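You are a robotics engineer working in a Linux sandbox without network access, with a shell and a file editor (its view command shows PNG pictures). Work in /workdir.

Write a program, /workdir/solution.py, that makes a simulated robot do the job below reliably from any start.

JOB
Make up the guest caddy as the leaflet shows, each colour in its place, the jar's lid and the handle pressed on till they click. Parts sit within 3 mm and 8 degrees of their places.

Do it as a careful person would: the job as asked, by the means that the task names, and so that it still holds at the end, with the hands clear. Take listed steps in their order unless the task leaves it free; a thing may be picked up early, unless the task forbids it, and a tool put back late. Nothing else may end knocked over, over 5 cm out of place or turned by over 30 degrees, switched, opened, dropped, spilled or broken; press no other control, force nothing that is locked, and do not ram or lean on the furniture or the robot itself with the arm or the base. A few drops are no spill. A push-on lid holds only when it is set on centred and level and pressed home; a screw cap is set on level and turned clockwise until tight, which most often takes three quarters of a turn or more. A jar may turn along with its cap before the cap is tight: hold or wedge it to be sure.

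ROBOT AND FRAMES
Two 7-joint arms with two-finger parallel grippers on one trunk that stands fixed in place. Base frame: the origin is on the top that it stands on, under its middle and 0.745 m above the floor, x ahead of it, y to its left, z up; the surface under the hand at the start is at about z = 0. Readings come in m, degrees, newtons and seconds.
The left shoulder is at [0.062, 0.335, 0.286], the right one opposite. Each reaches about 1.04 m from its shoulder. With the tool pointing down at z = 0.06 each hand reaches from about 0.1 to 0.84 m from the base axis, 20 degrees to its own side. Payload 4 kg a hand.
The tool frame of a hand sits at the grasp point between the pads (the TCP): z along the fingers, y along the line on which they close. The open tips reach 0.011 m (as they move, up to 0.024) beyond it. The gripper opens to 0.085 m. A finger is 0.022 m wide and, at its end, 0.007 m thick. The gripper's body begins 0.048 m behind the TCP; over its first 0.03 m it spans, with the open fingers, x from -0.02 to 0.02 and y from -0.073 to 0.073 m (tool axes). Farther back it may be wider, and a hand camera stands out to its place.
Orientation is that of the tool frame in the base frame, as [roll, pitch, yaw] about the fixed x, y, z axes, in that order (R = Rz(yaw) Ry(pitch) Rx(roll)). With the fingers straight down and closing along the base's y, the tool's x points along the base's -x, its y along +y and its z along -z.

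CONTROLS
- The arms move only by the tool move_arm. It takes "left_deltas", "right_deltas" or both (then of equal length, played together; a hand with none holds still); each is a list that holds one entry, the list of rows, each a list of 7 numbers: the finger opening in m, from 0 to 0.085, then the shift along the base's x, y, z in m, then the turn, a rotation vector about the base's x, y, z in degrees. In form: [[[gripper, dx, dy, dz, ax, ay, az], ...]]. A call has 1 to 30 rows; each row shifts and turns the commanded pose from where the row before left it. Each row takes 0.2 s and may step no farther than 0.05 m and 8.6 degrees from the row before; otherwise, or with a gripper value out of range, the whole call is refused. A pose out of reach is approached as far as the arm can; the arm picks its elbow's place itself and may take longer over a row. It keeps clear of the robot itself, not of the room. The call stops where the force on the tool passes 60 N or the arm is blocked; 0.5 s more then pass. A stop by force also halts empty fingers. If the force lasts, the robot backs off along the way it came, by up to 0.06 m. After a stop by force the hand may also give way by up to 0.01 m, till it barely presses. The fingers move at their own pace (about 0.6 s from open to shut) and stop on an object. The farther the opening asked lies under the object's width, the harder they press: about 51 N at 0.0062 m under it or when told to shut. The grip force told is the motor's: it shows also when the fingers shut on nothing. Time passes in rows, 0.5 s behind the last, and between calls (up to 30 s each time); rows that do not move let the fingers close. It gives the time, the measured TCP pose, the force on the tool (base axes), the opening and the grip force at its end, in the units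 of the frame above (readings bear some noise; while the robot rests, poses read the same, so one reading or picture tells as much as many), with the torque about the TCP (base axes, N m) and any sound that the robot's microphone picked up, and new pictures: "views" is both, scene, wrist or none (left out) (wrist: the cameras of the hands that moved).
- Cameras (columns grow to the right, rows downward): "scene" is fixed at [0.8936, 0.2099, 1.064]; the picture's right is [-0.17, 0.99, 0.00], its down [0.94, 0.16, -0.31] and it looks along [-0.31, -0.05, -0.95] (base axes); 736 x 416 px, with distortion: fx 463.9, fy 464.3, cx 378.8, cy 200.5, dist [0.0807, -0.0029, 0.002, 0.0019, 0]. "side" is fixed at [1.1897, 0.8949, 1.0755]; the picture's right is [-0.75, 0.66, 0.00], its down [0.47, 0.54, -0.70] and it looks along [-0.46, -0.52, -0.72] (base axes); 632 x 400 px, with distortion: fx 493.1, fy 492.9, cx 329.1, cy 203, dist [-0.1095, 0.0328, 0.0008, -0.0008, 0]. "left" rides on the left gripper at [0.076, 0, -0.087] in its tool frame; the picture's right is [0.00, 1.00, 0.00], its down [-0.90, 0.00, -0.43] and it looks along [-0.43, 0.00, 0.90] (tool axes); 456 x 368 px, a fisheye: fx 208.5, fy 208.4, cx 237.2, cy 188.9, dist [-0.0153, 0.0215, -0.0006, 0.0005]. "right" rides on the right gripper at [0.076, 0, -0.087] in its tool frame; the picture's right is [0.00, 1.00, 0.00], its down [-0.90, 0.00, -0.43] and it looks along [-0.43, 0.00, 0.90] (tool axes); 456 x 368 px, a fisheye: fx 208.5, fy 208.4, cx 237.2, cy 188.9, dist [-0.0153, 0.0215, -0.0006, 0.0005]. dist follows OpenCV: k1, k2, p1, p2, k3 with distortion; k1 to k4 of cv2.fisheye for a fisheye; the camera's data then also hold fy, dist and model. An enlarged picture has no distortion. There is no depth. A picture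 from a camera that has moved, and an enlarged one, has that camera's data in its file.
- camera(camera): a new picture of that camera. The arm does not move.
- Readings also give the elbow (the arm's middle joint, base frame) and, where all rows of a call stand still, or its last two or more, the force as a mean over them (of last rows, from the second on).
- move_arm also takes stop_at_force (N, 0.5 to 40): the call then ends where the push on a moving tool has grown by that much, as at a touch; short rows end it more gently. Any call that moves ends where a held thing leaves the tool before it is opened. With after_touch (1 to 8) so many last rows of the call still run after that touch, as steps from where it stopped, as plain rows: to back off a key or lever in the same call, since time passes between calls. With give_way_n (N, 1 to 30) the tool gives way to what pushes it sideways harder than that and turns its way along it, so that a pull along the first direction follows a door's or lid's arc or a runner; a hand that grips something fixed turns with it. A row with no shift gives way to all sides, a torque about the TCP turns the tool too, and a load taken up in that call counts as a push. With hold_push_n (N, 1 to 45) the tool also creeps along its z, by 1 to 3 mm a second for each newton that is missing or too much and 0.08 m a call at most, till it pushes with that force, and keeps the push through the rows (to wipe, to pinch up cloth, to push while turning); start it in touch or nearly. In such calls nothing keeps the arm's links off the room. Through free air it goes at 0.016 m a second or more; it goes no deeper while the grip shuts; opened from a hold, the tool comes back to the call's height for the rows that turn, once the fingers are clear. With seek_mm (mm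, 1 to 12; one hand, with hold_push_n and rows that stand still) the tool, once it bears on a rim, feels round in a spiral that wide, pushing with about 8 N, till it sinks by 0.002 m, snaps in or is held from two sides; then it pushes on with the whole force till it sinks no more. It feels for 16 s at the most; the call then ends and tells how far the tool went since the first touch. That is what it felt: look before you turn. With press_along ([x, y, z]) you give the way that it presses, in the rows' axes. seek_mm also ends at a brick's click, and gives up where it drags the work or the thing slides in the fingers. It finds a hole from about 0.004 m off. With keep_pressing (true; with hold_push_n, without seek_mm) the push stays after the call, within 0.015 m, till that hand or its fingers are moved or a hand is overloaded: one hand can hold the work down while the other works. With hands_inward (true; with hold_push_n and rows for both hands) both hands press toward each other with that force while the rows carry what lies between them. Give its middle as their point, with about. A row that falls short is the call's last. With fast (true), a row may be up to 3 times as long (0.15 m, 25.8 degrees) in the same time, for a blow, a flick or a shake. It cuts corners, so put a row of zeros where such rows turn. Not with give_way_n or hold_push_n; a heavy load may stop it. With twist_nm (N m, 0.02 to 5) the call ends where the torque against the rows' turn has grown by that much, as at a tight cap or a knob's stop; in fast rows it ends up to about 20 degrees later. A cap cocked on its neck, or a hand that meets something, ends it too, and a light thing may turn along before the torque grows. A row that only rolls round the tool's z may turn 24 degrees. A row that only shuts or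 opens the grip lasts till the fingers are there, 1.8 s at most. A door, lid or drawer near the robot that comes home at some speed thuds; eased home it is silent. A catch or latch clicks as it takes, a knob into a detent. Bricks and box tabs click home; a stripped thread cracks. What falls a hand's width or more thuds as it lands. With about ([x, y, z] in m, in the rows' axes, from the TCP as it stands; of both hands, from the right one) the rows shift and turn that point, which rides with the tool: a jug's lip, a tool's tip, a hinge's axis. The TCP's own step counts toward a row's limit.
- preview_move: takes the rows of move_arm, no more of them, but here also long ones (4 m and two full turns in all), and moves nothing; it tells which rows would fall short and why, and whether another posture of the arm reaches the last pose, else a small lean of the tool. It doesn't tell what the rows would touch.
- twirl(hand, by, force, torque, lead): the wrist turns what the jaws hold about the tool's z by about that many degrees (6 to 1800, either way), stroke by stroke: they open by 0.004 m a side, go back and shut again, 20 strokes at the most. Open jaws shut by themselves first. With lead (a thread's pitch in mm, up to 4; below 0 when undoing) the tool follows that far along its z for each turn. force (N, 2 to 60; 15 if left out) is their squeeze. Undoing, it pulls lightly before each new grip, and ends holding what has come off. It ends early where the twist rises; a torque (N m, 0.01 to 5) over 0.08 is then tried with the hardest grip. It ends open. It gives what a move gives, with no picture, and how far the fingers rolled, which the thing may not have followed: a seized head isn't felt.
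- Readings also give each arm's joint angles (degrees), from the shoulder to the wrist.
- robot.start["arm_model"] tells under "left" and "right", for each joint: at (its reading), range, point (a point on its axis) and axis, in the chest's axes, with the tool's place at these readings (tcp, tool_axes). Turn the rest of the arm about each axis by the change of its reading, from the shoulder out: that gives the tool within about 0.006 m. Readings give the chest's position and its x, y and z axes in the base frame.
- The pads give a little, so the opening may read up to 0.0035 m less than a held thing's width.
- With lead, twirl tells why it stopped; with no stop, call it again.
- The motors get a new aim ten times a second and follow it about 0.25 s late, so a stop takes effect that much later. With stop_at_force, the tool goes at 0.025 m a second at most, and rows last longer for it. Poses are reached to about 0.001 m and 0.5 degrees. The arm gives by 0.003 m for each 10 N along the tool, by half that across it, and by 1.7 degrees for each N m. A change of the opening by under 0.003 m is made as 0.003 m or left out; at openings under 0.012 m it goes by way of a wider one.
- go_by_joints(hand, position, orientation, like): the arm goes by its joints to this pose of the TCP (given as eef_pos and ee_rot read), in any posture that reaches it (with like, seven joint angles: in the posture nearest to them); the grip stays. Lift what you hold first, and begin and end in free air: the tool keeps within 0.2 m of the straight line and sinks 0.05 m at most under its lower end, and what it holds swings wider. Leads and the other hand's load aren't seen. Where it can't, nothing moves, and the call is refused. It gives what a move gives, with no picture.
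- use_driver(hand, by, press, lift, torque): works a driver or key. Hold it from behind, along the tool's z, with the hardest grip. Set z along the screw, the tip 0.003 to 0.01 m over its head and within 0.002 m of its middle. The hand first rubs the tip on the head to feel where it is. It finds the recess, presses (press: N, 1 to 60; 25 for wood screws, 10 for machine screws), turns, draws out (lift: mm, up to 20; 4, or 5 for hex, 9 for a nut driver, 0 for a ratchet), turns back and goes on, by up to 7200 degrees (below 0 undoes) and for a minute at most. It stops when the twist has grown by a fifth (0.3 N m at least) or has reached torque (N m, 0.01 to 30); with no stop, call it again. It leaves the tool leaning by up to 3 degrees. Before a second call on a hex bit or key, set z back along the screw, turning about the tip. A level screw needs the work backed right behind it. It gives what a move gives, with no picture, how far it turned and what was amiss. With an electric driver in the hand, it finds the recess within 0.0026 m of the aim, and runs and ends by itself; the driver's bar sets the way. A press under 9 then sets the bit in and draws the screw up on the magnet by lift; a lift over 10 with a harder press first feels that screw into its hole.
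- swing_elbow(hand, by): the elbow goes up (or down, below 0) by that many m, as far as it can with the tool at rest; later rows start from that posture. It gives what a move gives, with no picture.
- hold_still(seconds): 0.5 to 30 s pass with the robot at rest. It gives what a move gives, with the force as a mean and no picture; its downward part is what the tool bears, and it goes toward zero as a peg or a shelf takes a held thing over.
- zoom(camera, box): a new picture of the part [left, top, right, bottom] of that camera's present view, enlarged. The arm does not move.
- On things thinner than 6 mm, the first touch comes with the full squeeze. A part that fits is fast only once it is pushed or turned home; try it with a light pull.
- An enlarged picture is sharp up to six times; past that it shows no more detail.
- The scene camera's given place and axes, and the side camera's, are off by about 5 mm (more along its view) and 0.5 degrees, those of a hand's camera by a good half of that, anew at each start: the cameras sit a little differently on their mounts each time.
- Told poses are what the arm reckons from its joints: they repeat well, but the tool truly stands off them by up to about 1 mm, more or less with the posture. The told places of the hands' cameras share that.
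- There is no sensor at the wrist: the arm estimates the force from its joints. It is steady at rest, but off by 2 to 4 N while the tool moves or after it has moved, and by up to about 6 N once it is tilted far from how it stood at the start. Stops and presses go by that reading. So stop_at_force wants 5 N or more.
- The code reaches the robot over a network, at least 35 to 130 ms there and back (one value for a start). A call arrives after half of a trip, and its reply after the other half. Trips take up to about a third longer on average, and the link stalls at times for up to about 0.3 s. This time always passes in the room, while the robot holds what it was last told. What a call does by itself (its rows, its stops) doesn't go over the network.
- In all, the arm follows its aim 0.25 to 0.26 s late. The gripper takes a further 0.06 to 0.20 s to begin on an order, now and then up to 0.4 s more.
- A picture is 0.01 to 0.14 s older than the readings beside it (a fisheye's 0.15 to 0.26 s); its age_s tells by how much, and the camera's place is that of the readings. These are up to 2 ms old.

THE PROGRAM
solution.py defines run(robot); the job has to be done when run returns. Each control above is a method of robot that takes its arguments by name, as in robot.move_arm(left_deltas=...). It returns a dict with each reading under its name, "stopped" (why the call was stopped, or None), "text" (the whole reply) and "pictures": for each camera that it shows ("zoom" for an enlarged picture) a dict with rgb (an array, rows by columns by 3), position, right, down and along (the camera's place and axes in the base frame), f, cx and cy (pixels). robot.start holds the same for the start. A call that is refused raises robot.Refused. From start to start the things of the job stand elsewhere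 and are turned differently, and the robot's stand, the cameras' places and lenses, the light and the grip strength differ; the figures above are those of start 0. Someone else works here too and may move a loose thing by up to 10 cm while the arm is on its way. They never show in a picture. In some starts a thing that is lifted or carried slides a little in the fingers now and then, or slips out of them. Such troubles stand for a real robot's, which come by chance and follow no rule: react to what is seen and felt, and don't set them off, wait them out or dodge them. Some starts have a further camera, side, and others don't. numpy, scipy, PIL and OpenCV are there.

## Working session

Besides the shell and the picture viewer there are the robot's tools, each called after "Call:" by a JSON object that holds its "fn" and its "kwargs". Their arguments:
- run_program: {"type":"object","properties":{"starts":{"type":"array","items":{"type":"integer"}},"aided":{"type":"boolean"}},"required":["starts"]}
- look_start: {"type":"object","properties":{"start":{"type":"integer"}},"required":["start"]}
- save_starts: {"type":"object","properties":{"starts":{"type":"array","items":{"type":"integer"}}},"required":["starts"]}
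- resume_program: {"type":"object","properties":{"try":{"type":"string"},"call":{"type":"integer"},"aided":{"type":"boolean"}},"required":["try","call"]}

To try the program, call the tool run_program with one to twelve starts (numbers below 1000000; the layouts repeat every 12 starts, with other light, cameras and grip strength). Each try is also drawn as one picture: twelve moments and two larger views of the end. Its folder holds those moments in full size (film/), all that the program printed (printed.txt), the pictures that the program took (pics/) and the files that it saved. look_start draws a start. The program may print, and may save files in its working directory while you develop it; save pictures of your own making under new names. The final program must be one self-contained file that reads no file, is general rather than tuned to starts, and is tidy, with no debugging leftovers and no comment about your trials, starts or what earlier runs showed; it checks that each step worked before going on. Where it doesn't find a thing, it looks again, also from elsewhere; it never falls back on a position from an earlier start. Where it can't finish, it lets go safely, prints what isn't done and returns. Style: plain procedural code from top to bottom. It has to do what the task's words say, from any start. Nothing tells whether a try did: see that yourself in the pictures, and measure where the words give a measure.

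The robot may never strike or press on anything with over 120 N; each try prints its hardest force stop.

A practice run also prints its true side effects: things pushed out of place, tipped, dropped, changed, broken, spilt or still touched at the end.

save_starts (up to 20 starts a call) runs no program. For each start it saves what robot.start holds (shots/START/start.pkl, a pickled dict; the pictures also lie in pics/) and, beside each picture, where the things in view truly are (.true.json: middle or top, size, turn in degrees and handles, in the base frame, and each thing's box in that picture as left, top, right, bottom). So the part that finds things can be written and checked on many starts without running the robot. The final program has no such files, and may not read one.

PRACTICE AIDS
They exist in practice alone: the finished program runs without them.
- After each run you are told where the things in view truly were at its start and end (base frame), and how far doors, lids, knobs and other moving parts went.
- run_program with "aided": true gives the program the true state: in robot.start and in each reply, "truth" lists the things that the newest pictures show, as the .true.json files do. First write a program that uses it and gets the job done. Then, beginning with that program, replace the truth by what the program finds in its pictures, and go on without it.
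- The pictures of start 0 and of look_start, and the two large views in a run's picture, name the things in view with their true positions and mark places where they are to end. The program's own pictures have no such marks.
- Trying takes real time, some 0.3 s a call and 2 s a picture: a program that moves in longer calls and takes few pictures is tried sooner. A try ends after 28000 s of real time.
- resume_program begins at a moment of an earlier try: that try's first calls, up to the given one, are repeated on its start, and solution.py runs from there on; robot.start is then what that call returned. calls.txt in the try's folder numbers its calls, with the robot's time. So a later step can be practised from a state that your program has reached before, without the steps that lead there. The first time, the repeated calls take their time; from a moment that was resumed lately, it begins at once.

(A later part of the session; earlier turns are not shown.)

```bash
cd /workdir; cat src/50_job.py
```

```text
# ---------------------------------------------------------------- taking and putting

# How far the jaws are told to close under a part's width (mm); cartons and soap bear less.
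SQUEEZE = {"carton": 2, "soap": 2, "bottle": 3.5}
# How far above its place a part's underside is when it is just clear of what takes it (mm).
ENTRY = {"long divider": 26, "short divider": 34, "bottle block": 34, "brush block": 34, "dish": 34, "bottle": 44,
         "brush": 44, "jar": 44, "lid": 8, "soap": 6, "carton": 70, "handle": 28}
TRIES = 12
CLICKS = ("lid", "handle")


def top_of(part):
    return top_points(SHAPES[part.kind], part.pose, 0.02)[:, 2].max()


def lower(hand, depth, force=7.0):
    """Goes straight down, slowly at both ends, till that deep or till it meets that force."""
    count = max(1, min(round(depth / (2.2 * MM)), 26))
    steps = np.zeros((count, 6))
    steps[:, 2] = -min(depth / count, 2.2 * MM)
    steps[8:-4, 2] += -(depth + steps[:, 2].sum()) / max(1, count - 12)
    return send(hand, steps, stop_at_force=force)


def rise(hand, height):
    count = int(height / 0.008) + 1
    return send(hand, np.tile([0, 0, height / count, 0, 0, 0], (count, 1)))


def use(hand):
    """Makes this the working hand and gets the other one out of its way."""
    if state.working not in (None, hand):
        travel(state.working, parking_pose(state.working))
    state.working = hand


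def look_closely(hand, part, *doubts):
    """Measures a standing part with the hand's camera. Returns whether it is about where it was thought."""
    view = look_at(hand, box_round(SHAPES[part.kind], part.pose, 0.012))
    for doubt in doubts:
        pose, mark = judge(part, part.pose, [view], doubt)
        if mark > 0.75:
            break
    if mark > 0.6:
        part.pose = pose
    return mark > 0.6


def look_from_above(part, point, radius):
    """Searches for the part round a point, with the working hand's camera."""
    hand, middle = state.working, carry(inverse(state.tray), point)[:2]
    travel(hand, viewing_pose(hand, point, 0.12 + 0.8 * radius, wrist_turn(hand, tool_pose(hand))))
    send(hand, np.zeros((2, 6)))
    view = look_at(hand, carry(state.tray, np.r_[middle, 0.03] + CORNERS * (radius, radius, 0.03)))
    part.pose = search(part, [view], middle - radius, middle + radius)


def find_again(part):
    """Looks for a part that is not where it was: nearby first, then all over, from one camera after another."""
    if part.pose is not None and state.working:
        look_from_above(part, part.pose[:3, 3], 0.13)
    if part.pose is None:
        use(None)
        part.pose = search(part, far_views(*TABLE), *TABLE)
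    for y in (0.33, 0.11, -0.11, -0.33):
        if part.pose is None:
            point = carry(state.tray, (0, y, 0))
            use(min(HANDS, key=lambda hand: np.linalg.norm(point - SHOULDER[hand])))
            look_from_above(part, point, 0.2)
    note('find_again', part.name, part.pose is not None and step_between(np.eye(4), inverse(state.tray) @ part.pose) / (MM, MM, MM, 1, 1, 1))
    return part.pose is not None


def holds(hand, part):
    return abs(width_of(hand) - part.width + 1.5 * MM) < 3 * MM and state.now[hand + "_finger_force"] > 1.5


def take(part, plan):
    """Measures the part from close by, grips it and lifts it. Returns whether the hand has it."""
    hand = plan.hand
    use(hand)
    planned = part.pose @ plan.grasp
    over = top_of(part) - carry(planned, (0, 0, tip_of(plan.width)))[2]
    state.opening[hand] = plan.opening
    travel(hand, raised(planned, over + 0.035))
    send(hand, np.zeros((2, 6)))
    if not look_closely(hand, part, (6, 6, 3, 1.5, 1.5, 25 if part.kind == "brush" else 4)):
        find_again(part)
        return False
    grasp = part.pose @ plan.grasp
    if np.abs(step_between(planned, grasp) / (4 * MM, 4 * MM, 4 * MM, 4, 4, 4)).max() > 1:
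        return False
    follow(hand, [raised(grasp, over + 0.008)])
    settle(hand, raised(grasp, over + 0.008), 0.4)
    if lower(hand, tool_pose(hand)[2, 3] - grasp[2, 3]):
        rise(hand, over + 0.02)
        return False
    set_opening(hand, plan.width - SQUEEZE.get(part.kind, 7) * MM)
    part.width, part.in_hand = plan.width, inverse(tool_pose(hand)) @ part.pose
    part.in_hand[1, 3] = inverse(plan.grasp)[1, 3]
    note('grip', width_of(hand) / MM, state.now[hand + '_finger_force'])
    if not holds(hand, part):
        set_opening(hand, plan.opening)
        rise(hand, over + 0.02)
        return False
    part.hand = hand
    rise(hand, 0.04)
    return still_held(part)


def still_held(part):
    """Whether the hand still has the part; if not, it is taken to lie under the hand."""
    hand = part.hand
    if not holds(hand, part):
        part.pose, part.hand = tool_pose(hand) @ part.in_hand, None
        find_again(part)
    return part.hand is not None


def measure_in_hand(part):
    """Measures how the part sits between the pads. Returns whether it was seen there."""
    hand, shape = part.hand, SHAPES[part.kind]
    tool = tool_pose(hand)
    view = look_at(hand, box_round(shape, tool @ part.in_hand, 0.012))
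    for doubt in ((3, 1.5, 3, 1.8, 3, 1), (12, 1.5, 20, 2, 25, 2)):
        pose, support = fit(shape, tool @ part.in_hand, [view], doubt, tool, models_near(tool, part))
        if support > 0.65:
            part.in_hand = inverse(tool) @ pose
            return True
    return False


def measure_host(part):
    """Measures the tray, or the part that takes this one, with the camera of the hand that brings it."""
    hand, host = part.hand, part.host
    shape, pose = (SHAPES[host.kind], host.pose) if host else (SHAPES["tray"], state.tray)
    cover = [model for model in standing_models(host) if model[0] is not shape or host]
    cover.append((SHAPES[part.kind], tool_pose(hand) @ part.in_hand))
    view = look_at(hand, box_round(shape, pose, 0.004))
    pose, support = fit(shape, pose, [view], (2.5, 2.5, 1.5, 0.3, 0.3, 1.5 if host else 0.7), cover=cover)
    if support > 0.6 and host:
        host.pose = pose
    elif support > 0.6:
        state.tray = pose


def let_go(part):
    hand = part.hand
    part.pose, part.hand = tool_pose(hand) @ part.in_hand, None
    set_opening(hand, release_opening(part.width))
    rise(hand, top_of(part) - carry(tool_pose(hand), (0, 0, tip_of(part.width)))[2] + 0.03)
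    send(hand, np.zeros((2, 6)))
    return look_closely(hand, part, (1.2, 1.2, 1.2, 1, 1, 1), (3, 3, 4, 2, 2, 3))


def set_down(part, goal):
    """Stands the held part on a free spot."""
    hand = part.hand
    travel(hand, raised(goal @ inverse(part.in_hand), 0.03))
    if not still_held(part):
        return
    measure_in_hand(part)
    tool = goal @ inverse(part.in_hand)
    follow(hand, [raised(tool, 0.015)])
    settle(hand, raised(tool, 0.015), 0.8)
    lower(hand, 0.0165, 5)
    let_go(part) or find_again(part)


def put_in(part, goal):
    """Brings the held part over its place, lines it up by sight and lowers it in."""
    hand, entry = part.hand, ENTRY[part.kind] * MM
    turn = inverse(goal_of(part)) @ goal
    travel(hand, raised(goal @ inverse(part.in_hand), entry + 0.012))
    for attempt in range(4):
        send(hand, np.zeros((2, 6)))
        if not still_held(part):
            return
        measure_in_hand(part)
        measure_host(part)
        tool = goal_of(part) @ turn @ inverse(part.in_hand)
        settle(hand, raised(tool, entry + 0.008))
        stop = lower(hand, tool_pose(hand)[2, 3] - tool[2, 3] + 1.8 * MM)
        short = tool_pose(hand)[2, 3] - tool[2, 3]
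        note('put', part.name, 'short', short / MM, 'off', step_between(tool, tool_pose(hand)) / (MM, MM, MM, 1, 1, 1), state.now[hand + '_force'])
        if short < (9 if part.kind in CLICKS else 3) * MM:
            break
        rise(hand, entry + 0.012 - short)
    else:
        raise Stuck("does not go in")
    let_go(part) or find_again(part)
    if part.kind in CLICKS:
        note('before', step_between(goal_of(part), part.pose) / (MM, MM, MM, 1, 1, 1))
        press_home(part)


def press_home(part):
    """Presses on the part's middle with shut fingers, harder and harder, till it clicks.

    The arm yields outward as it pushes, so each step takes that back.
    """
    hand, clicks = state.working, state.clicks
    viewing = tool_pose(hand)
    set_opening(hand, 0)
    top = carry(part.pose, (0, 0, sum(bounds(SHAPES[part.kind]))[2]))
    tool = pointing_down(*top[:2], top[2] + tip_of(0), yaw_of(viewing))
    follow(hand, [raised(tool, 0.008)])
    settle(hand, raised(tool, 0.008), 0.5)
    idle = np.array(state.now[hand + "_force"])
    lower(hand, 0.012, 5)
    outward = np.array([np.cos(bearing(hand, top) * DEG), np.sin(bearing(hand, top) * DEG)])
    for _ in range(20):
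        force = state.now[hand + "_force"] - idle
        note('press', force, step_between(tool, tool_pose(hand)) / (MM, MM, MM, 1, 1, 1), state.clicks - clicks)
        if force[2] > 45:
            break
        back = top[:2] - tool_pose(hand)[:2, 3] + 0.15 * MM * force[:2] - 0.8 * MM * outward
        if send(hand, [np.r_[np.clip(back, -2.5 * MM, 2.5 * MM), -2.2 * MM, 0, 0, 0], np.zeros(6)]):
            break
    send(hand, np.tile(np.r_[outward * 0.035 * force[2] * MM, 0.1 * force[2] * MM + 2 * MM, 0, 0, 0], (3, 1)))
    follow(hand, [raised(tool, 0.025)])
    set_opening(hand, OPEN)
    look_closely(hand, part, (3, 3, 4, 2, 2, 1))


def in_place(part):
    if part.pose is None:
        return False
    middle = frame(*bounds(SHAPES[part.kind])[0])
    misses = [step_between(goal_of(part) @ turn @ middle, part.pose @ middle) for turn in symmetries(part.kind)]
    return any(np.abs(miss[:3]).max() < 2.6 * MM and np.linalg.norm(miss[3:]) < (9 if part.kind in ROUND else 6)
               for miss in misses)


class Stuck(Exception):
    """The job cannot go on."""


def do_step(part):
    for _ in range(TRIES):
        if part.pose is None and not find_again(part):
            raise Stuck("not found")
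        direct = direct_plan(part, part.pose)
        plan = direct or ferry_plan(part) or clearing_plan(part)
        if not plan:
            raise Stuck("no way to take it")
        note('plan', plan.part.name, bool(direct), plan.hand, plan.width, plan.opening, plan.merit)
        if take(plan.part, plan):
            (put_in if direct else set_down)(plan.part, plan.goal)
        if in_place(part):
            goal = goal_of(part)
            askew = 0 if part.kind in ROUND else (yaw_of(part.pose) - yaw_of(goal) + 90) % 180 - 90
            part.pose = frame(*part.pose[:2, 3], goal[2, 3], yaw_of(goal) + askew)
            part.done = True
            return
    raise Stuck("not in its place")


# ---------------------------------------------------------------- the job

def list_parts():
    """The parts in the leaflet's order, each with its place in the tray or in the part that takes it."""
    parts = {}
    for name, kind, colour, host, x, y, z, yaw in (
            ("long divider", "long divider", "pine", None, 0, 0, FLOOR, 0),
            ("left short divider", "short divider", "pine", None, 0, -33.2, FLOOR, 90),
            ("right short divider", "short divider", "pine", None, 0, 33.2, FLOOR, 90),
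            ("left bottle block", "bottle block", "brown", None, -33.75, -79, FLOOR, 0),
            ("right bottle block", "bottle block", "brown", None, -33.75, 79, FLOOR, 0),
            ("toothbrush block", "brush block", "slate", None, -33.75, 0, FLOOR, 0),
            ("soap dish", "dish", "white", None, 33.75, -79, FLOOR, 0),
            ("green bottle", "bottle", "green", "left bottle block", 0, -19.75, 0, 0),
            ("yellow bottle", "bottle", "yellow", "left bottle block", 0, 19.75, 0, 0),
            ("blue bottle", "bottle", "blue", "right bottle block", 0, -19.75, 0, 0),
            ("pink bottle", "bottle", "pink", "right bottle block", 0, 19.75, 0, 0),
            ("teal toothbrush", "brush", "teal", "toothbrush block", 0, -15, 0, 0),
            ("red toothbrush", "brush", "red", "toothbrush block", 0, 15, 0, 0),
            ("jar", "jar", "speckled", None, 33.75, 0, FLOOR, 0),
            ("soap", "soap", "lavender", "soap dish", 0, 0, 38, 0),
            ("jar's lid", "lid", "bamboo", "jar", 0, 0, 51.3, 0),
            ("orange carton", "carton", "orange", None, 33.75, 58, FLOOR, 0),
            ("white carton", "carton", "white", None, 33.75, 100, FLOOR, 0),
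            ("handle", "handle", "bamboo", None, 0, 0, 8, 0)):
        parts[name] = SimpleNamespace(name=name, kind=kind, colour=colour, host=parts.get(host), pose=None, hand=None,
                                      done=False, place=frame(x * MM, y * MM, z * MM, yaw))
    return list(parts.values())


def begin(robot):
    state.robot, state.now, state.working, state.clicks = robot, dict(robot.start), None, 0
    state.opening = {hand: OPEN for hand in HANDS}
    state.mount = {camera: np.eye(4) for camera in robot.start["pictures"]}
    state.seat = {hand: inverse(tool_pose(hand)) @ told_pose(robot.start["pictures"][hand]) for hand in HANDS}
    state.mat_tints, state.stands, state.least_height = {}, [], 0.16
    state.parts = list_parts()


def survey():
    """Parks the hands, finds the tray, trues the cameras on it and finds the parts."""
    for hand in HANDS:
        start, park = tool_pose(hand), parking_pose(hand)
        park[:3, :3] = start[:3, :3]
        follow(hand, [raised(start, max(0, park[2, 3] - start[2, 3])), park])
    state.tray = spot_tray(look("scene"))[0]
    seen = see_tray("scene")[0]
    state.tray = frame(*seen[:2, 3], MAT_Z, yaw_of(seen))
    for hand in HANDS[::-1]:
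        use(hand)
        if not true_hand_camera(hand):
            raise Stuck("the tray was not found")
    use(None)
    true_fixed_camera("scene")
    views = far_views(*TABLE)
    for part in state.parts[-1:] + state.parts[:-1]:
        part.pose = search(part, views, *TABLE)
        note('found', part.name, part.pose is not None and (inverse(state.tray) @ part.pose)[:3, 3] / MM)
    for part in state.parts:
        if part.pose is None:
            find_again(part)
    state.stands = [(STANDS["tray"], state.tray)]
    state.stands += [(STANDS[part.kind], part.pose) for part in state.parts if part.kind in STANDS and part.pose is not None]
    for kind in ("short divider", "bottle block"):
        first, second = [part for part in state.parts if part.kind == kind]
        if first.pose is not None and second.pose is not None and (inverse(state.tray) @ (first.pose - second.pose))[1, 3] > 0:
            first.pose, second.pose = second.pose, first.pose
    state.least_height = MAT_Z + 0.035


def run(robot):
    begin(robot)
    try:
        survey()
        for part in state.parts:
            do_step(part)
    except Stuck as trouble:
        print("Not done:", trouble)
    use(None)
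```

```bash
cd /workdir; cat src/20_vision.py src/25_find.py
```

```text
# ---------------------------------------------------------------- pictures

def told_pose(picture):
    pose = np.eye(4)
    u, _, vt = np.linalg.svd(np.array([picture["right"], picture["down"], picture["along"]]).T)
    pose[:3, :3], pose[:3, 3] = u @ vt, picture["position"]
    return pose


def make_view(camera, picture):
    """A picture with its camera's corrected pose and the hands that may stand in its way."""
    rgb = np.asarray(picture["rgb"], np.float32)
    told = told_pose(picture)
    return SimpleNamespace(camera=camera, lens=picture, told=told, pose=told @ state.mount[camera],
                           soft=cv2.GaussianBlur(16 * np.sqrt(rgb + 8), (0, 0), 0.8),
                           hands=[(gripper_shape(width_of(h)), tool_pose(h), h) for h in HANDS])


def project(lens, pose, points):
    """Pixels of points for a camera at that pose; far outside the picture for points behind it."""
    local = (np.asarray(points) - pose[:3, 3]) @ pose[:3, :3]
    ahead = np.maximum(local[..., 2], 1e-4)
    x, y = local[..., 0] / ahead, local[..., 1] / ahead
    square = x * x + y * y
    if lens.get("model") == "fisheye":
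        radius = np.sqrt(square) + 1e-9
        angle = np.arctan(radius)
        scale = angle * np.polyval([*lens["dist"][::-1], 1], angle ** 2) / radius
        x, y = x * scale, y * scale
    elif lens.get("model") == "radial":
        k1, k2, p1, p2, k3 = lens["dist"]
        scale = np.polyval([k3, k2, k1, 1], np.minimum(square, 2))
        x, y = (x * scale + 2 * p1 * x * y + p2 * (square + 2 * x * x),
                y * scale + p1 * (square + 2 * y * y) + 2 * p2 * x * y)
    return np.stack([lens["f"] * x + lens["cx"] - 0.5, lens.get("fy", lens["f"]) * y + lens["cy"] - 0.5], -1)


def pixels_at(view, image, points):
    """The picture's values at a two-dimensional array of points."""
    where = np.clip(project(view.lens, view.pose, points), -1e4, 1e4).astype(np.float32)
    return cv2.remap(image, where[..., 0], where[..., 1], cv2.INTER_LINEAR, borderMode=cv2.BORDER_REPLICATE)


def in_sight(view, points, cover=()):
    """Which points lie in the picture and behind neither a hand nor one of the covering models."""
    where = project(view.lens, view.pose, points)
    seen = ((where > 3) & (where < np.array(view.soft.shape[1::-1]) - 4)).all(1)
    if view.lens.get("model") == "fisheye":
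        seen &= np.hypot(*(where - (view.lens["cx"], view.lens["cy"])).T) < 1.08 * view.lens["f"]
    for shape, pose, hand in view.hands:
        own = hand == view.camera
        pieces = shape[:1] + shape[4:] if own else shape
        seen[seen] = ~hidden_by(pieces, pose, view.pose[:3, 3], points[seen], (0.5 if own else 6) * MM)
    for shape, pose in cover:
        seen[seen] = ~hidden_by(shape, pose, view.pose[:3, 3], points[seen])
    return seen


def look(camera):
    state.now = state.now | state.robot.camera(camera=camera)
    return make_view(camera, state.now["pictures"][camera])


def look_at(camera, points):
    """An enlarged picture round the points; the whole picture if they are out of its field."""
    lens = state.robot.start["pictures"][camera]
    told = tool_pose(camera) @ state.seat[camera] if camera in HANDS else told_pose(lens)
    where = project(lens, told @ state.mount[camera], points)
    size = np.array(lens["rgb"].shape[1::-1])
    low, high = np.clip(where.min(0) - 2, 0, size), np.clip(where.max(0) + 2, 0, size)
    if (high - low).min() < 4:
        return look(camera)
    grow = np.maximum(40 - (high - low), 0) / 2
    box = np.r_[np.maximum(low - grow, 0), np.minimum(high + grow, size)]
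    state.now = state.now | state.robot.zoom(camera=camera, box=box.tolist())
    return make_view(camera, state.now["pictures"]["zoom"])


def box_round(shape, pose, margin):
    middle, half = bounds(shape)
    return carry(pose, middle + CORNERS * (half + margin))


# ---------------------------------------------------------------- fitting a model to pictures

STEPS = 41


def edge_profiles(shape, pose, views, reach, cover):
    """Edge strength across the model's visible edges, up to reach to either side of each point.

    Returns the points, the directions of search, the profiles and each point's size of a pixel.
    """
    found = []
    spacing = max(1.5 * MM, bounds(shape)[1].max() / 30)
    for view in views:
        eye = view.pose[:3, 3]
        points, along = outline(shape, carry(inverse(pose), eye), spacing)
        points, along = carry(pose, points), along @ pose[:3, :3].T
        rays = points - eye
        across = np.cross(rays, along)
        lean = np.linalg.norm(across, axis=1) / np.linalg.norm(rays, axis=1)
        keep = (lean > 0.15) & in_sight(view, points, [(shape, pose), *cover])
        if not keep.any():
            continue
        points, along, across, lean = points[keep], along[keep], across[keep], lean[keep]
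        across /= np.linalg.norm(across, axis=1)[:, None]
        shift = project(view.lens, view.pose, points + 1e-4 * across) - project(view.lens, view.pose, points)
        pixel = 1e-4 / np.linalg.norm(shift, axis=1)
        stride = np.maximum(pixel, reach / (STEPS // 2))[:, None, None] * 0.7
        grid = points[:, None] + np.linspace(-reach, reach, STEPS)[:, None] * across[:, None]
        slide = np.minimum(2.5 * pixel / lean, 1.5 * MM)[:, None, None] * along[:, None]
        change = sum(s * pixels_at(view, view.soft, grid + s * stride * across[:, None] + k * slide)
                     for s in (-1, 1) for k in (-1, 0, 1))
        found.append((points, across, np.linalg.norm(change, axis=2) / 3, pixel))
    return [np.concatenate(column) for column in zip(*found)]


def fit(shape, pose, views, doubt, axes=None, cover=()):
    """Fits a model's pose to the edges in the views.

    doubt is how far the pose may be off: three shifts (mm) and three turns (degrees), in the
    axes and about the origin of the frame axes (by default level, at the model's middle).
    Returns the pose and the share of the visible outline that lies on an edge.
    """
    doubt = np.array(doubt) * np.repeat([MM, DEG], 3) + 1e-7
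    middle, half = bounds(shape)
    axes = frame(*carry(pose, middle)) if axes is None else axes
    start, moved = inverse(axes) @ pose, np.zeros(6)
    draws = np.random.default_rng(0).uniform(-1, 1, (1500, 6))
    draws *= np.linspace(0, 1, len(draws))[:, None] ** 0.2
    spread = max(doubt[:3].max(), doubt[3:].max() * half.max())
    scales = [0.5 ** k for k in range(7) if spread * 0.5 ** k > 0.7 * MM]
    support = 0.0
    for scale in scales + [0, 0, 0]:
        reach = max(1.5 * spread * scale, 1.6 * MM)
        profiles = edge_profiles(shape, pose, views, reach, cover)
        if not profiles or len(profiles[0]) < 12:
            return pose, 0.0
        points, across, strength, pixel = profiles
        across = across @ axes[:3, :3]
        effect = np.c_[across, np.cross(carry(inverse(axes), points) - moved[:3], across)]
        level = strength / (strength + 10)
        rows = np.arange(len(points))
        if scale:
            some = rows[::1 + len(rows) // 500]
            level = cv2.GaussianBlur(level, (0, 1), 1.5)
            step = np.zeros(6)
            for share in (1, 0.5, 0.25):
                tries = step + draws * doubt * scale * share
                index = np.rint((tries @ effect[some].T / reach + 1) * (STEPS // 2)).astype(int)
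                score = level[some, np.clip(index, 0, STEPS - 1)].mean(1)
                step = tries[np.argmax(score - 0.01 * (((moved + tries) / doubt) ** 2).sum(1))]
        else:
            offsets = np.linspace(-reach, reach, STEPS)
            peaks = (strength >= np.roll(strength, 1, 1)) & (strength > np.roll(strength, -1, 1))
            peaks[:, [0, -1]] = False
            slack = np.maximum(pixel, 0.25 * MM)
            best = (peaks * level * np.exp(-0.5 * (offsets / (slack[:, None] + 0.4 * MM)) ** 2)).argmax(1)
            real = peaks[rows, best] & (strength[rows, best] > 4)
            weight, step = real * level[rows, best] / slack ** 2, np.zeros(6)
            for _ in range(4):
                miss = offsets[best] - effect @ step
                trust = weight / (1 + (miss / slack) ** 2) / 10
                normal = effect.T @ (effect * trust[:, None]) + np.diag(4 / doubt ** 2)
                step = np.linalg.solve(normal, effect.T @ (trust * offsets[best]) - 4 * moved / doubt ** 2)
            support = np.mean(real & (np.abs(miss) < slack + 0.15 * MM))
        turn = Rotation.from_rotvec(step[3:]) * Rotation.from_rotvec(moved[3:])
        moved = np.r_[moved[:3] + step[:3], turn.as_rotvec()]
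        pose = axes @ twist(moved) @ start
    return pose, support


# ---------------------------------------------------------------- finding things

def spot_tray(view):
    """The tray's rough pose from a far view: a wooden oblong on the mat, the long divider before it."""
    cell = 0.005
    x, y = np.meshgrid(np.arange(0.1, 1.0, cell), np.arange(-0.7, 0.7, cell), indexing="ij")
    ground = np.stack([x, y, np.full_like(x, MAT_Z + 0.02)], -1)
    colour = np.log(pixels_at(view, view.soft, ground))
    wood = np.clip(2 * colour[..., 0] - colour[..., 1] - colour[..., 2], -0.1, 0.55)
    wood[~in_sight(view, ground.reshape(-1, 3)).reshape(x.shape)] = 0.2
    u, v = np.meshgrid(*[np.arange(-40, 41) * cell] * 2, indexing="ij")
    best = (-np.inf, None)
    for yaw in range(0, 360, 3):
        a, b = np.moveaxis(carry(frame(yaw=-yaw), np.stack([u, v, 0 * u], -1))[..., :2], -1, 0)
        inside = (np.abs(a) < 0.074) & (np.abs(b) < 0.131)
        border = (np.abs(a) < 0.105) & (np.abs(b) < 0.16) & ~inside
        front, back = [(np.abs(a - s * 0.123) < 0.008) & (np.abs(b) < 0.12) for s in (1, -1)]
        pattern = inside / inside.sum() - border / border.sum() + 0.3 * (front / front.sum() - back / back.sum())
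        score = cv2.filter2D(wood, -1, pattern.astype(np.float32))
        at = np.unravel_index(score.argmax(), score.shape)
        if score[at] > best[0]:
            best = (score[at], frame(x[at], y[at], MAT_Z, yaw))
    return best[1], best[0]


# Colours as logarithms against the mat's: red over green, blue over green, brightness.
PAINTS = {
    "pine": (0.22, -0.24, 0.35), "bamboo": (0.33, -0.41, 0.32), "brown": (0.33, -0.12, -0.25),
    "slate": (0.06, 0.1, -0.4), "white": (0.09, 0.05, 0.65), "lavender": (0.24, 0.32, 0.7),
    "green": (-0.35, -0.31, 0), "yellow": (0.22, -0.68, 0.2), "blue": (-0.27, 0.42, 0),
    "pink": (0.48, 0.2, 0.35), "teal": (-0.55, 0.04, -0.2), "red": (0.9, -0.06, -0.25),
    "orange": (0.5, -0.58, 0.15), "speckled": (0.09, 0.04, 0.35),
}

# The piece of a model that carries its colour, where that is not the first one.
PAINTED = {"brush": rod((0, 0, 68), 4.9, 32), "soap": block((0, 0, 11), (19, 30, 9)),
           "bottle": rod((0, 0, 42), 12.5, 40), "jar": rod((0, 0, 55), 22, 2)}

ROUND = ("bottle", "jar", "lid")

# The ways in which a part can rest; the first is upright.
ATTITUDES = {"box": [np.eye(4), turned(0, 90), turned(1, 90)], "bottle": [np.eye(4), turned(0, 90)],
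             "brush": [np.eye(4), turned(0, 90)], "jar": [np.eye(4)], "lid": [np.eye(4)], "soap": [np.eye(4)],
             "handle": [np.eye(4)], "long divider": [np.eye(4)], "short divider": [np.eye(4)]}
TABLE = (-0.26, -0.5), (0.19, 0.5)


def tints(soft):
    level = 2 * np.log(soft)
    return np.stack([level[..., 0] - level[..., 1], level[..., 2] - level[..., 1], level.mean(-1)], -1)


def note_mat_colour(view):
    points = carry(state.tray, [(x, y, 0) for x in (-0.1, -0.088, 0.088, 0.1) for y in np.linspace(-0.11, 0.11, 12)])
    points = points[in_sight(view, points, [(SHAPES["tray"], state.tray)])]
    if len(points):
        state.mat_tints.setdefault(view.camera, []).extend(tints(pixels_at(view, view.soft, points[None]))[0])


def likeness(view, points, colour):
    """How like that colour the view is at the points, from 0 to 1."""
    paint = np.array(PAINTS[colour])
    spread = 0.06 + 0.2 * np.hypot(*(paint[:2] - (0.08, 0.05)))
    tint = tints(pixels_at(view, view.soft, points)) - np.median(state.mat_tints[view.camera], 0)
    alike = np.exp(-0.5 * (((tint - paint) / (spread, spread, 0.4)) ** 2).sum(-1))
    if colour == "speckled":
        nearby = [pixels_at(view, view.soft, points + step)[..., 1] for step in CORNERS * (1.5 * MM, 1.5 * MM, 0.5 * MM)]
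        alike *= np.minimum(np.std(nearby, 0) / 4, 1)
    return alike


def colour_match(part, pose, views, cover=()):
    middle, half = extent(PAINTED.get(part.kind, SHAPES[part.kind][0]))
    points = carry(pose, middle + np.random.default_rng(0).uniform(-0.7, 0.7, (150, 3)) * half)
    found = np.concatenate([likeness(view, points[None], part.colour)[0][in_sight(view, points, cover)]
                            for view in views])
    return found.mean() if len(found) > 20 else 0.0


def ground_under(point):
    x, y, _ = carry(inverse(state.tray), point)
    if abs(x) < 0.065 and abs(y) < 0.122:
        return MAT_Z + FLOOR * MM
    return MAT_Z if -0.143 < x < 0.154 and abs(y) < 0.409 else 0.0


def lying(kind, attitude):
    """The pose of a model that rests in that attitude on the plane z = 0, its middle over the origin."""
    middle, half = bounds(SHAPES[kind])
    return frame(z=np.abs(attitude[2, :3]) @ half) @ attitude @ frame(*-middle)


def seen_from_above(part, views, grid, heights, top):
    """Maps over the grid: how much of each column has the part's colour, and the edges at height top.

    An edge is a complex number: its strength, and twice the direction across it.
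    """
    size = grid.shape[:2]
    column, edges, seen = np.zeros(size), np.zeros(size, complex), np.full(size, 0.01)
    for view in views:
        layer = grid + (0, 0, top)
        coarse = layer[::4, ::4]
        sight = in_sight(view, coarse.reshape(-1, 3)).reshape(coarse.shape[:2]).astype(float)
        if sight.any():
            sight = cv2.resize(sight, size[::-1], interpolation=cv2.INTER_NEAREST)
            dx, dy = np.gradient(pixels_at(view, view.soft, layer), axis=(0, 1))
            slope = ((dx + 1j * dy) ** 2).sum(2)
            edges += sight * slope / (np.abs(slope) + 40)
            column += sight * np.mean([likeness(view, layer + (0, 0, z - top), part.colour) for z in heights], 0)
            seen += sight
    return [image.astype(np.float32) for image in (column / seen, edges.real / seen, edges.imag / seen)]


def spot(part, views, low, high, attitude, count):
    """The likeliest poses of a part in that attitude, scored by its colour and the outline of its top.

    low and high are the corners of the patch to search, in the tray's frame.
    """
    cell, shape = 0.002, SHAPES[part.kind]
    piece = PAINTED.get(part.kind, shape[0])
    rest = lying(part.kind, attitude)
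    middle, half = carry(rest, extent(piece)[0]), np.abs(rest[:3, :3]) @ extent(piece)[1]
    rest = frame(*-middle[:2]) @ rest
    round_top = piece[0] != "box" and abs(rest[2, piece[4]]) > 0.9
    rim, along = outline(shape, carry(inverse(rest), (0, 0, 9)), cell)
    rim, along = carry(rest, rim), along @ rest[:3, :3].T
    top = rim[np.abs(along[:, 2]) < 0.5, 2].max() if part.kind != "handle" else middle[2]
    keep = (np.abs(along[:, 2]) < 0.5) & (np.abs(rim[:, 2] - top) < 0.004)
    rim, along = rim[keep], along[keep]
    size = int((max(np.hypot(*half[:2]), np.hypot(*rim[:, :2].T).max()) + 0.01) / cell)
    x, y = np.meshgrid(*[np.arange(a - half.max(), b + half.max(), cell) for a, b in zip(low, high)], indexing="ij")
    grid = carry(state.tray, np.stack([x, y, 0 * x - MAT_Z], -1))
    ground = MAT_Z if np.allclose(attitude, np.eye(4)) else MAT_Z / 2
    column, *edges = seen_from_above(part, views, grid, ground + middle[2] + half[2] * np.array([-0.7, 0, 0.8]),
                                     ground + top)
    offsets = np.stack(np.meshgrid(*[np.arange(-size, size + 1) * cell] * 2, 0, indexing="ij"), -1)[:, :, 0]
    yaws = [0] if round_top else np.arange(0, 360, 2.5 if size > 30 else 6)
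    yaws = yaws if part.kind in ("bottle", "brush") else yaws[:(len(yaws) + 1) // 2]
    score, best_yaw = np.zeros(x.shape, np.float32), np.zeros(x.shape)
    for yaw in yaws:
        local = np.abs(carry(frame(yaw=-yaw), offsets)[..., :2])
        outside = np.linalg.norm(local, axis=2) - half[0] if round_top else (local - half[:2]).max(2)
        inside, border = [cv2.filter2D(column, -1, np.float32(mask / mask.sum()))
                          for mask in (outside < 0, (outside > 0.001) & (outside < 0.008))]
        pattern = np.zeros(outside.shape, np.complex64)
        cells = np.rint(carry(frame(yaw=yaw), rim)[:, :2] / cell + size).astype(int)
        np.add.at(pattern, tuple(cells.T), -((along[:, 0] + 1j * along[:, 1]) * np.exp(1j * yaw * DEG)) ** 2 / len(rim))
        outline_match = cv2.filter2D(edges[0], -1, pattern.real) + cv2.filter2D(edges[1], -1, pattern.imag)
        now = np.sqrt(np.maximum(inside, 0)) * (outline_match + 0.5 * (inside - border))
        best_yaw[now > score], score = yaw, np.maximum(score, now)
    for other, pose in standing_models(part):
        local = carry(frame(*-bounds(other)[0]) @ inverse(pose), grid + (0, 0, MAT_Z + 0.01))
        score[(np.abs(local) < bounds(other)[1] + 0.004).all(2)] = 0
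    found = []
    while len(found) < count and score.max() > 0.05:
        at = np.unravel_index(score.argmax(), score.shape)
        place = frame(x[at], y[at], ground_under(grid[at]) - MAT_Z, best_yaw[at])
        found.append((state.tray @ place @ rest, score[at]))
        score[np.hypot(x - x[at], y - y[at]) < max(0.02, 0.7 * half[:2].max())] = 0
    return found


def models_near(pose, without):
    return [model for model in standing_models(without) if np.linalg.norm(model[1][:2, 3] - pose[:2, 3]) < 0.2]


def judge(part, pose, views, doubt):
    """Fits a part to the views from a rough pose. Returns the pose and a mark from 0 to 1 for it."""
    cover = models_near(pose, part)
    doubt = np.array(doubt, float)
    if part.kind in ROUND and tilt_of(pose) < 20:
        doubt[5] = 0
    pose, support = fit(SHAPES[part.kind], pose, views, doubt, cover=cover)
    return pose, support * min(1, colour_match(part, pose, views, cover) / 0.22)


def search(part, views, low, high):
    """Looks for a part in a patch, first upright, then tipped over. Returns its pose or None."""
    best = (0.0, None)
    for attitude in ATTITUDES.get(part.kind, ATTITUDES["box"]):
        for rough, score in spot(part, views, low, high, attitude, 3):
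            for yaw in range(0, 360, 45) if part.kind == "brush" and tilt_of(rough) < 20 else [0]:
                pose, mark = judge(part, rough @ frame(yaw=yaw), views, (6, 6, 3, 0, 0, 25 if part.kind == "brush" else 6))
                if mark > 0.6 and mark + score / 2 > best[0]:
                    best = (mark + score / 2, pose)
        if best[0] > (1.15 if part.kind != "brush" else 0.8):
            break
    return best[1] if best[0] > 0.8 else None


def far_views(low, high):
    """Enlarged pictures of a patch from the scene camera."""
    edges = np.linspace(low[1], high[1], int((high[1] - low[1]) / 0.4) + 2)
    return [look_at("scene", carry(state.tray, [(x, y, z) for x in (low[0], high[0]) for y in (a - 0.03, b + 0.03)
                                                for z in (0, 0.12)])) for a, b in zip(edges, edges[1:])]
```

```bash
cd /workdir; cat src/30_motion.py src/40_plan.py
```

```text
# ---------------------------------------------------------------- moving

def tool_pose(hand):
    pose = np.eye(4)
    pose[:3, :3] = Rotation.from_euler("xyz", state.now[hand + "_ee_rot"], degrees=True).as_matrix()
    pose[:3, 3] = state.now[hand + "_eef_pos"]
    return pose


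def width_of(hand):
    return float(np.clip(state.now[hand + "_width"], 0, OPEN))


def step_between(start, end):
    return np.r_[end[:3, 3] - start[:3, 3], turn_between(start, end)]


def stepped(pose, step):
    """The pose shifted by step[:3] and turned in its place by step[3:] (degrees), in base axes."""
    pose = pose.copy()
    pose[:3, :3] = Rotation.from_rotvec(step[3:], degrees=True).as_matrix() @ pose[:3, :3]
    pose[:3, 3] += step[:3]
    return pose


def send(hand, steps, **options):
    """One call of the arm, with the opening that the hand was last given. Returns why it stopped."""
    rows = [[float(state.opening[hand]), *map(float, step)] for step in steps]
    reply = state.robot.move_arm(**{hand + "_deltas": [rows]}, views="none", **options)
    state.now = state.now | reply
    state.clicks += sum(reply["text"].partition("heard:")[2].count(sound) for sound in ("snap", "click"))
    return state.now["stopped"]


def follow(hand, poses, stride=0.035, **options):
    """Moves the tool straight from pose to pose. Returns why it stopped, if it did."""
    path = [tool_pose(hand)]
    for pose in poses:
        start, step = path[-1], step_between(path[-1], pose)
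        count = int(max(np.linalg.norm(step[:3]) / stride, np.linalg.norm(step[3:]) / 7)) + 1
        path += [stepped(start, step * k / count) for k in range(1, count + 1)]
    for first in range(1, len(path), 30):
        leg = [tool_pose(hand)] + path[first:first + 30]
        if send(hand, [step_between(a, b) for a, b in zip(leg, leg[1:])], **options):
            return state.now["stopped"]
    return None


def settle(hand, goal, within=0.25):
    """Brings the tool exactly to a pose in free air, to within so many mm.

    The arm skips steps under a millimetre or half a degree, so it goes out and comes back.
    """
    detour = np.array([3 * MM, 3 * MM, 5 * MM, 1.5, 1.5, 1.5])
    for _ in range(5):
        miss = step_between(tool_pose(hand), goal)
        if np.abs(miss[:3] * (1, 1, 0.5)).max() < within * MM and np.abs(miss[3:]).max() < within / 2:
            return
        path = [tool_pose(hand), stepped(goal, detour), raised(goal, detour[2]), raised(goal, detour[2] / 2), goal, goal]
        send(hand, [step_between(a, b) for a, b in zip(path, path[1:])])


def set_opening(hand, opening):
    state.opening[hand] = float(np.clip(opening, 0, OPEN))
    send(hand, np.zeros((2, 6)))


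def wrist_of(pose):
    return carry(pose, (0, 0, -HAND_LENGTH))


def bearing(hand, point):
    return np.degrees(np.arctan2(*(point[:2] - SHOULDER[hand][:2])[::-1]))


def wrist_turn(hand, pose):
    """The tool's heading from the arm's line, from -360 to 0; the wrist's stop lies at both ends."""
    return (yaw_of(pose) - bearing(hand, wrist_of(pose))) % 360 - 360


def stretch(hand, pose):
    return np.linalg.norm(wrist_of(pose) - SHOULDER[hand])


def reaches(hand, pose):
    return 0.3 < stretch(hand, pose) < ARM_REACH and -335 < wrist_turn(hand, pose) < -25


def top_points(shape, pose, spacing=3 * MM):
    """Points all over the upward faces of a model."""
    found = []
    for piece in filter(extent, shape):
        middle, half = extent(piece)
        k = np.abs(pose[2, :3]).argmax()
        spans = [np.linspace(-h, h, int(2 * h / spacing) + 2) for h in half]
        spans[k] = half[k] * np.sign(pose[2, k])
        points = np.stack(np.meshgrid(*spans), -1).reshape(-1, 3)
        if piece[0] in ("rod", "drum") and piece[4] == k:
            flat = np.arange(3) != k
            points[:, flat] *= piece[2] / np.maximum(np.linalg.norm(points[:, flat], axis=1), piece[2])[:, None]
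        found.append(middle + points)
    return carry(pose, np.vstack(found))


def frame_points(shape):
    """Points along the edges of the boxes round a model's pieces."""
    boxes = [("box", *extent(piece)) for piece in shape if extent(piece)]
    return outline(boxes, None, 0.012)[0]


def leaflet_points():
    """The space behind the mat where the leaflet leans."""
    rise, y = np.meshgrid(np.linspace(0, 1, 60), np.linspace(-0.3, 0.3, 75))
    slope = np.stack([-0.157 - 0.11 * rise, y, 0.3 * rise - MAT_Z], -1).reshape(-1, 3)
    return carry(state.tray, np.vstack([slope - (back, 0, 0) for back in (0, 0.05, 0.1)]))


def standing_models(without=None):
    """Model and pose of the tray and of every part that has been found and is not in a hand."""
    parts = [p for p in state.parts if p.pose is not None and p is not without and not p.hand]
    return [(SHAPES["tray"], state.tray)] + [(SHAPES[p.kind], p.pose) for p in parts]


def obstacles(without=None):
    return np.vstack([top_points(*model) for model in standing_models(without) + state.stands] + [leaflet_points()])


def load_of(hand):
    return next((part for part in state.parts if part.hand == hand), None)


def route(hand, goal, grounds):
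    """Poses from here to the goal, high enough for the hand and its load to clear the ground."""
    start, load = tool_pose(hand), load_of(hand)
    body = frame_points(gripper_shape(state.opening[hand]))
    if load:
        body = np.vstack([body, carry(load.in_hand, frame_points(SHAPES[load.kind]))])
    roll = state.now[hand + "_joint angles"][6]
    turn, told_turn = wrist_turn(hand, start), -180 - roll if hand == "left" else roll - 180
    turn += 360 * round((told_turn - turn) / 360)
    spin = bearing(hand, wrist_of(goal)) + wrist_turn(hand, goal) - bearing(hand, wrist_of(start)) - turn
    rest = step_between(stepped(start, np.r_[0, 0, 0, 0, 0, spin]), goal)
    count = int(max(np.linalg.norm(rest[:2]) / 0.025, abs(spin) / 6, np.linalg.norm(rest[3:]) / 4)) + 2
    poses = [stepped(stepped(stepped(start, np.r_[0, 0, 0, 0, 0, spin]), rest * share),
                     np.r_[0, 0, 0, 0, 0, spin * (share - 1)]) for share in np.linspace(0, 1, count)]
    heights = []
    for pose in poses:
        points = carry(pose, body)
        cells = np.clip((points[:, :2] / 0.005 + 250).astype(int), 0, 499)
        heights.append(pose[2, 3] + (grounds[cells[:, 0], cells[:, 1]] - points[:, 2]).max() + 0.015)
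    heights[0], heights[-1] = max(heights[0], start[2, 3]), max(heights[-1], goal[2, 3])
    heights = np.minimum(np.maximum.accumulate(heights), np.maximum.accumulate(heights[::-1])[::-1])
    return [raised(pose, height - pose[2, 3]) for pose, height in zip(poses, heights)] + [goal]


def ground_map():
    """Heights of all that stands on the table, in cells of 5 mm, spread by a safe margin."""
    grounds = np.full((500, 500), state.least_height, np.float32)
    points = obstacles()
    cells = np.clip((points[:, :2] / 0.005 + 250).astype(int), 0, 499)
    np.maximum.at(grounds, tuple(cells.T), points[:, 2])
    return cv2.dilate(grounds, cv2.getStructuringElement(cv2.MORPH_ELLIPSE, (11, 11)))


def travel(hand, goal):
    """Goes to the goal over all that is in the way. Returns why it stopped, if it did."""
    return follow(hand, route(hand, goal, ground_map()))


def parking_pose(hand):
    side = np.sign(SHOULDER[hand][1])
    return pointing_down(0.38, side * 0.6, 0.36, side * 40 - 90)


def viewing_pose(hand, point, height, turn):
    """A pose from which the hand's camera sees the point, with the wrist turned that far."""
    pose = pointing_down(*point[:2], height, bearing(hand, point) + turn)
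    pose = pose @ frame(-0.03)
    away = pose[:2, 3] - SHOULDER[hand][:2]
    limit = np.sqrt((ARM_REACH - 0.003) ** 2 - (height + HAND_LENGTH - SHOULDER[hand][2]) ** 2)
    pose[:2, 3] = SHOULDER[hand][:2] + away * np.clip(np.linalg.norm(away), 0.3, limit) / np.linalg.norm(away)
    return pose


# ---------------------------------------------------------------- truing the cameras on the tray

def true_hand_camera(hand):
    """Finds how the camera sits on the hand, and the tray's place, from looks at four headings."""
    shape = SHAPES["tray"]
    marks = np.array([(x, y, 0.03) for x in (-0.07, 0, 0.07) for y in (-0.13, 0, 0.13)])
    views = []
    for turn, along in ((-45, 0.05), (-135, -0.05), (-225, 0.05), (-315, -0.05)):
        travel(hand, viewing_pose(hand, carry(state.tray, (0, along, 0)), 0.21, turn))
        send(hand, np.zeros((2, 6)))
        views.append(look_at(hand, box_round(shape, state.tray, 0.012)))
    for doubt in ((14, 14, 6, 1, 1, 2), (4, 4, 3, 0.6, 0.6, 0.8), (2, 2, 2, 0.5, 0.5, 0.5)):
        fits = [(view, *fit(shape, state.tray, [view], doubt)) for view in views]
        sights = [(view, project(view.lens, view.pose, carry(pose, marks))) for view, pose, support in fits if support > 0.6]
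        if len(sights) < 3:
            return False

        def misses(guess):
            points = carry(state.tray @ frame(guess[6], guess[7], 0, guess[8]), marks)
            pixels = [project(view.lens, view.told @ twist(guess[:6]), points) - seen for view, seen in sights]
            return np.r_[np.ravel(pixels), guess[:3] / (5 * MM), guess[3:6] / (0.5 * DEG)]

        guess = least_squares(misses, np.zeros(9), loss="soft_l1", f_scale=0.5).x
        state.mount[hand], state.tray = twist(guess[:6]), state.tray @ frame(guess[6], guess[7], 0, guess[8])
        for view in views:
            view.pose = view.told @ state.mount[hand]
    for view in views:
        note_mat_colour(view)
    return True


def see_tray(camera):
    """The tray's pose as a fixed camera sees it, and how well the model fits."""
    shape = SHAPES["tray"]
    view = look_at(camera, box_round(shape, state.tray, 0.03))
    return (*fit(shape, state.tray, [view], (28, 28, 12, 1, 1, 5)), view)


def true_fixed_camera(camera):
    seen, support, view = see_tray(camera)
    if support > 0.6:
        view.pose = state.tray @ inverse(seen) @ view.pose
        state.mount[camera] = inverse(view.told) @ view.pose
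        note_mat_colour(view)
    return support > 0.6


# ---------------------------------------------------------------- choosing a grasp

# Ways to take a part, the better first: the heading of the jaws in the part's frame (0 closes
# along its y), the width between them, and where the finger tips' middle lies: y and z (mm).
GRIPS = {
    "long divider": [(90, 6, y, 13) for y in (0, -15, 15, -52, 52)],
    "short divider": [(90, 6, s * y, 13) for y in (19, 28) for s in (-1, 1)] + [(90, 6, s * 45, 20) for s in (-1, 1)],
    "bottle block": [(90, 58, 0, 35.5), (0, 82, 0, 35.5)],
    "brush block": [(90, 58, 0, 35.5), (0, 57, 0, 35.5)],
    "dish": [(0, 82, 0, 35.5), (90, 58, 0, 35.5)],
    "bottle": [(90, 27, 0, 47), (90, 22, 0, 68)],
    "brush": [(0, 9.2, 0, 106)],
    "jar": [(90, 56, 0, 36), (90, 56, 0, 45)],
    "lid": [(90, 55, 0, 2.5)],
    "soap": [(90, 40, 0, 9.5), (0, 62, 0, 9.5)],
    "carton": [(90, 55, 0, 50), (90, 55, 0, 57), (0, 40, 0, 55)],
    "handle": [(90, 18, 0, 115)],
}


def symmetries(kind):
    return [frame(yaw=yaw) for yaw in range(0, 360, 15 if kind in ROUND else 360 if kind == "brush" else 180)]


def grasps(part, lean):
    """The tool's poses in the part's frame, leaning about the jaws' line, with width and rank."""
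    spins = symmetries(part.kind) if part.kind in ROUND else [np.eye(4), frame(yaw=180)]
    for rank, (heading, width, y, z) in enumerate(GRIPS[part.kind]):
        for spin in spins:
            tips = frame(0, y * MM, z * MM, heading) @ spin @ turned(1, 180 + lean)
            yield tips @ frame(z=-tip_of(width * MM)), width * MM, rank


def clearance(tool, width, opening, points):
    """The least gap between the points and the room that the hand sweeps on its way to that pose.

    A gap under the hand counts fourfold, as the way down is watched by force.
    """
    local = carry(inverse(tool), points[np.linalg.norm(points[:, :2] - tool[:2, 3], axis=1) < 0.13 + 0.3 * np.hypot(*tool[:2, 2])])
    local[:, 2] -= tip_of(width) - tip_of(opening)
    least = 0.01
    for _, middle, half in gripper_shape(opening):
        gap = np.abs(local - middle) - half
        gap[:, 2] = 4 * (local[:, 2] - middle[2] - half[2])
        corners = carry(tool, middle + CORNERS * half)
        least = min(least, gap.max(1).min(initial=1), 4 * (corners[:, 2].min() - ground_under(corners[0])))
    return least


def ease(hand, tool, width, opening, points, rise):
    """How well the hand can work at a pose: above 0 if it can, and higher with room and reach to spare."""
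    if tool[2, 2] > -0.6 or abs(tool[2, 1]) > 0.3 or not (reaches(hand, tool) and reaches(hand, raised(tool, rise))):
        return -1.0
    gap = clearance(tool, width, opening, points) / MM
    if gap < 0.3:
        return gap - 1.3
    strain = max(0, stretch(hand, tool) - 0.6) * 10 + max(0, abs(wrist_turn(hand, tool) + 180) - 110) / 60
    return 3 + min(gap, 5) - strain - abs(wrist_turn(hand, tool) + 180) / 1000


def release_opening(width):
    return float(np.clip(width + 5 * MM, 0.013, OPEN))


def best_plan(part, pose, goals, leans, hands=HANDS):
    """The best way to take a part at pose and to put it at one of the goals, or None."""
    points, best, known = obstacles(part), None, {}

    def remembered(hand, tool, width, opening):
        key = (hand, opening, *np.rint(tool[:3].ravel() * 5000).astype(int))
        if key not in known:
            known[key] = ease(hand, tool, width, opening, points, 0.06)
        return known[key]

    for hand in hands:
        for grasp, width, rank in [way for lean in leans for way in grasps(part, lean)]:
            taking, opening = max((remembered(hand, pose @ grasp, width, min(OPEN, width + play)) + 150 * play,
                                   min(OPEN, width + play)) for play in (6 * MM, 13 * MM))
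            if remembered(hand, pose @ grasp, width, opening) < 0:
                continue
            for goal in goals:
                putting = remembered(hand, goal @ grasp, width, release_opening(width))
                merit = min(taking, putting + 2) + 0.3 * (taking + putting) - rank + (hand == state.working) / 2
                merit -= np.linalg.norm(turn_between(pose, goal)) / 150
                if putting > 0 and (not best or merit > best.merit):
                    best = SimpleNamespace(merit=merit, part=part, hand=hand, grasp=grasp, width=width,
                                           opening=opening, goal=goal)
    return best


def goal_of(part):
    """Where a part is to be, given where the thing that takes it is."""
    if not part.host:
        return state.tray @ part.place
    return (part.host.pose if part.host.done else goal_of(part.host)) @ part.place


def direct_plan(part, pose):
    return best_plan(part, pose, [goal_of(part) @ turn for turn in symmetries(part.kind)], [0])


def free_spots(part):
    """Places on the mat with room round them, the best first."""
    x, y = np.meshgrid(np.arange(-0.1, 0.11, 0.02), np.arange(-0.36, 0.37, 0.02))
    spots = carry(state.tray, np.stack([x, y, 0 * x], -1).reshape(-1, 3))
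    room = cKDTree(obstacles(part)[:, :2]).query(spots[:, :2])[0] - np.hypot(*bounds(SHAPES[part.kind])[1][:2])
    merit = np.minimum(room, 0.04) - 0.03 * np.linalg.norm(spots - state.tray[:3, 3], axis=1)
    outside = (np.abs(x.ravel()) > 0.08) | (np.abs(y.ravel()) > 0.14)
    return [spots[k] for k in np.argsort(-merit) if room[k] > 0.008 and outside[k]]


def ferry_plan(part):
    """A way to stand the part upright on a free spot from which a hand can take it to its place."""
    upright = tilt_of(part.pose) < 20
    for leans in ([0], [-15, 15], [-30, 30]) if upright else ([-45, 45],):
        takers = [hand for hand in HANDS if any(reaches(hand, part.pose @ way[0]) for lean in leans
                                                for way in grasps(part, lean))]
        tried = []
        for spot_ in free_spots(part) if takers else []:
            if len(tried) > 25 or any(np.linalg.norm(spot_ - other) < 0.035 for other in tried):
                continue
            tried.append(spot_)
            for yaw in (0,) if part.kind in ROUND else (0, 90, 45, 135):
                rest = frame(*spot_, yaw_of(state.tray) + yaw)
                plan = best_plan(part, part.pose, [rest @ turn for turn in symmetries(part.kind)], leans, takers)
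                onward = plan and plan.merit > 6 and direct_plan(part, rest)
                if onward:
                    return plan
    return None


def clearing_plan(part):
    """A neighbour that stands in the way of taking the part, and a way to stand it elsewhere."""
    loose = [other for other in state.parts if other is not part and other.pose is not None and not other.done]
    for other in sorted(loose, key=lambda other: np.linalg.norm(other.pose[:3, 3] - part.pose[:3, 3]))[:4]:
        pose, other.pose = other.pose, None
        helps = direct_plan(part, part.pose) or ferry_plan(part)
        other.pose = pose
        plan = helps and ferry_plan(other)
        if plan:
            return plan
    return None
```

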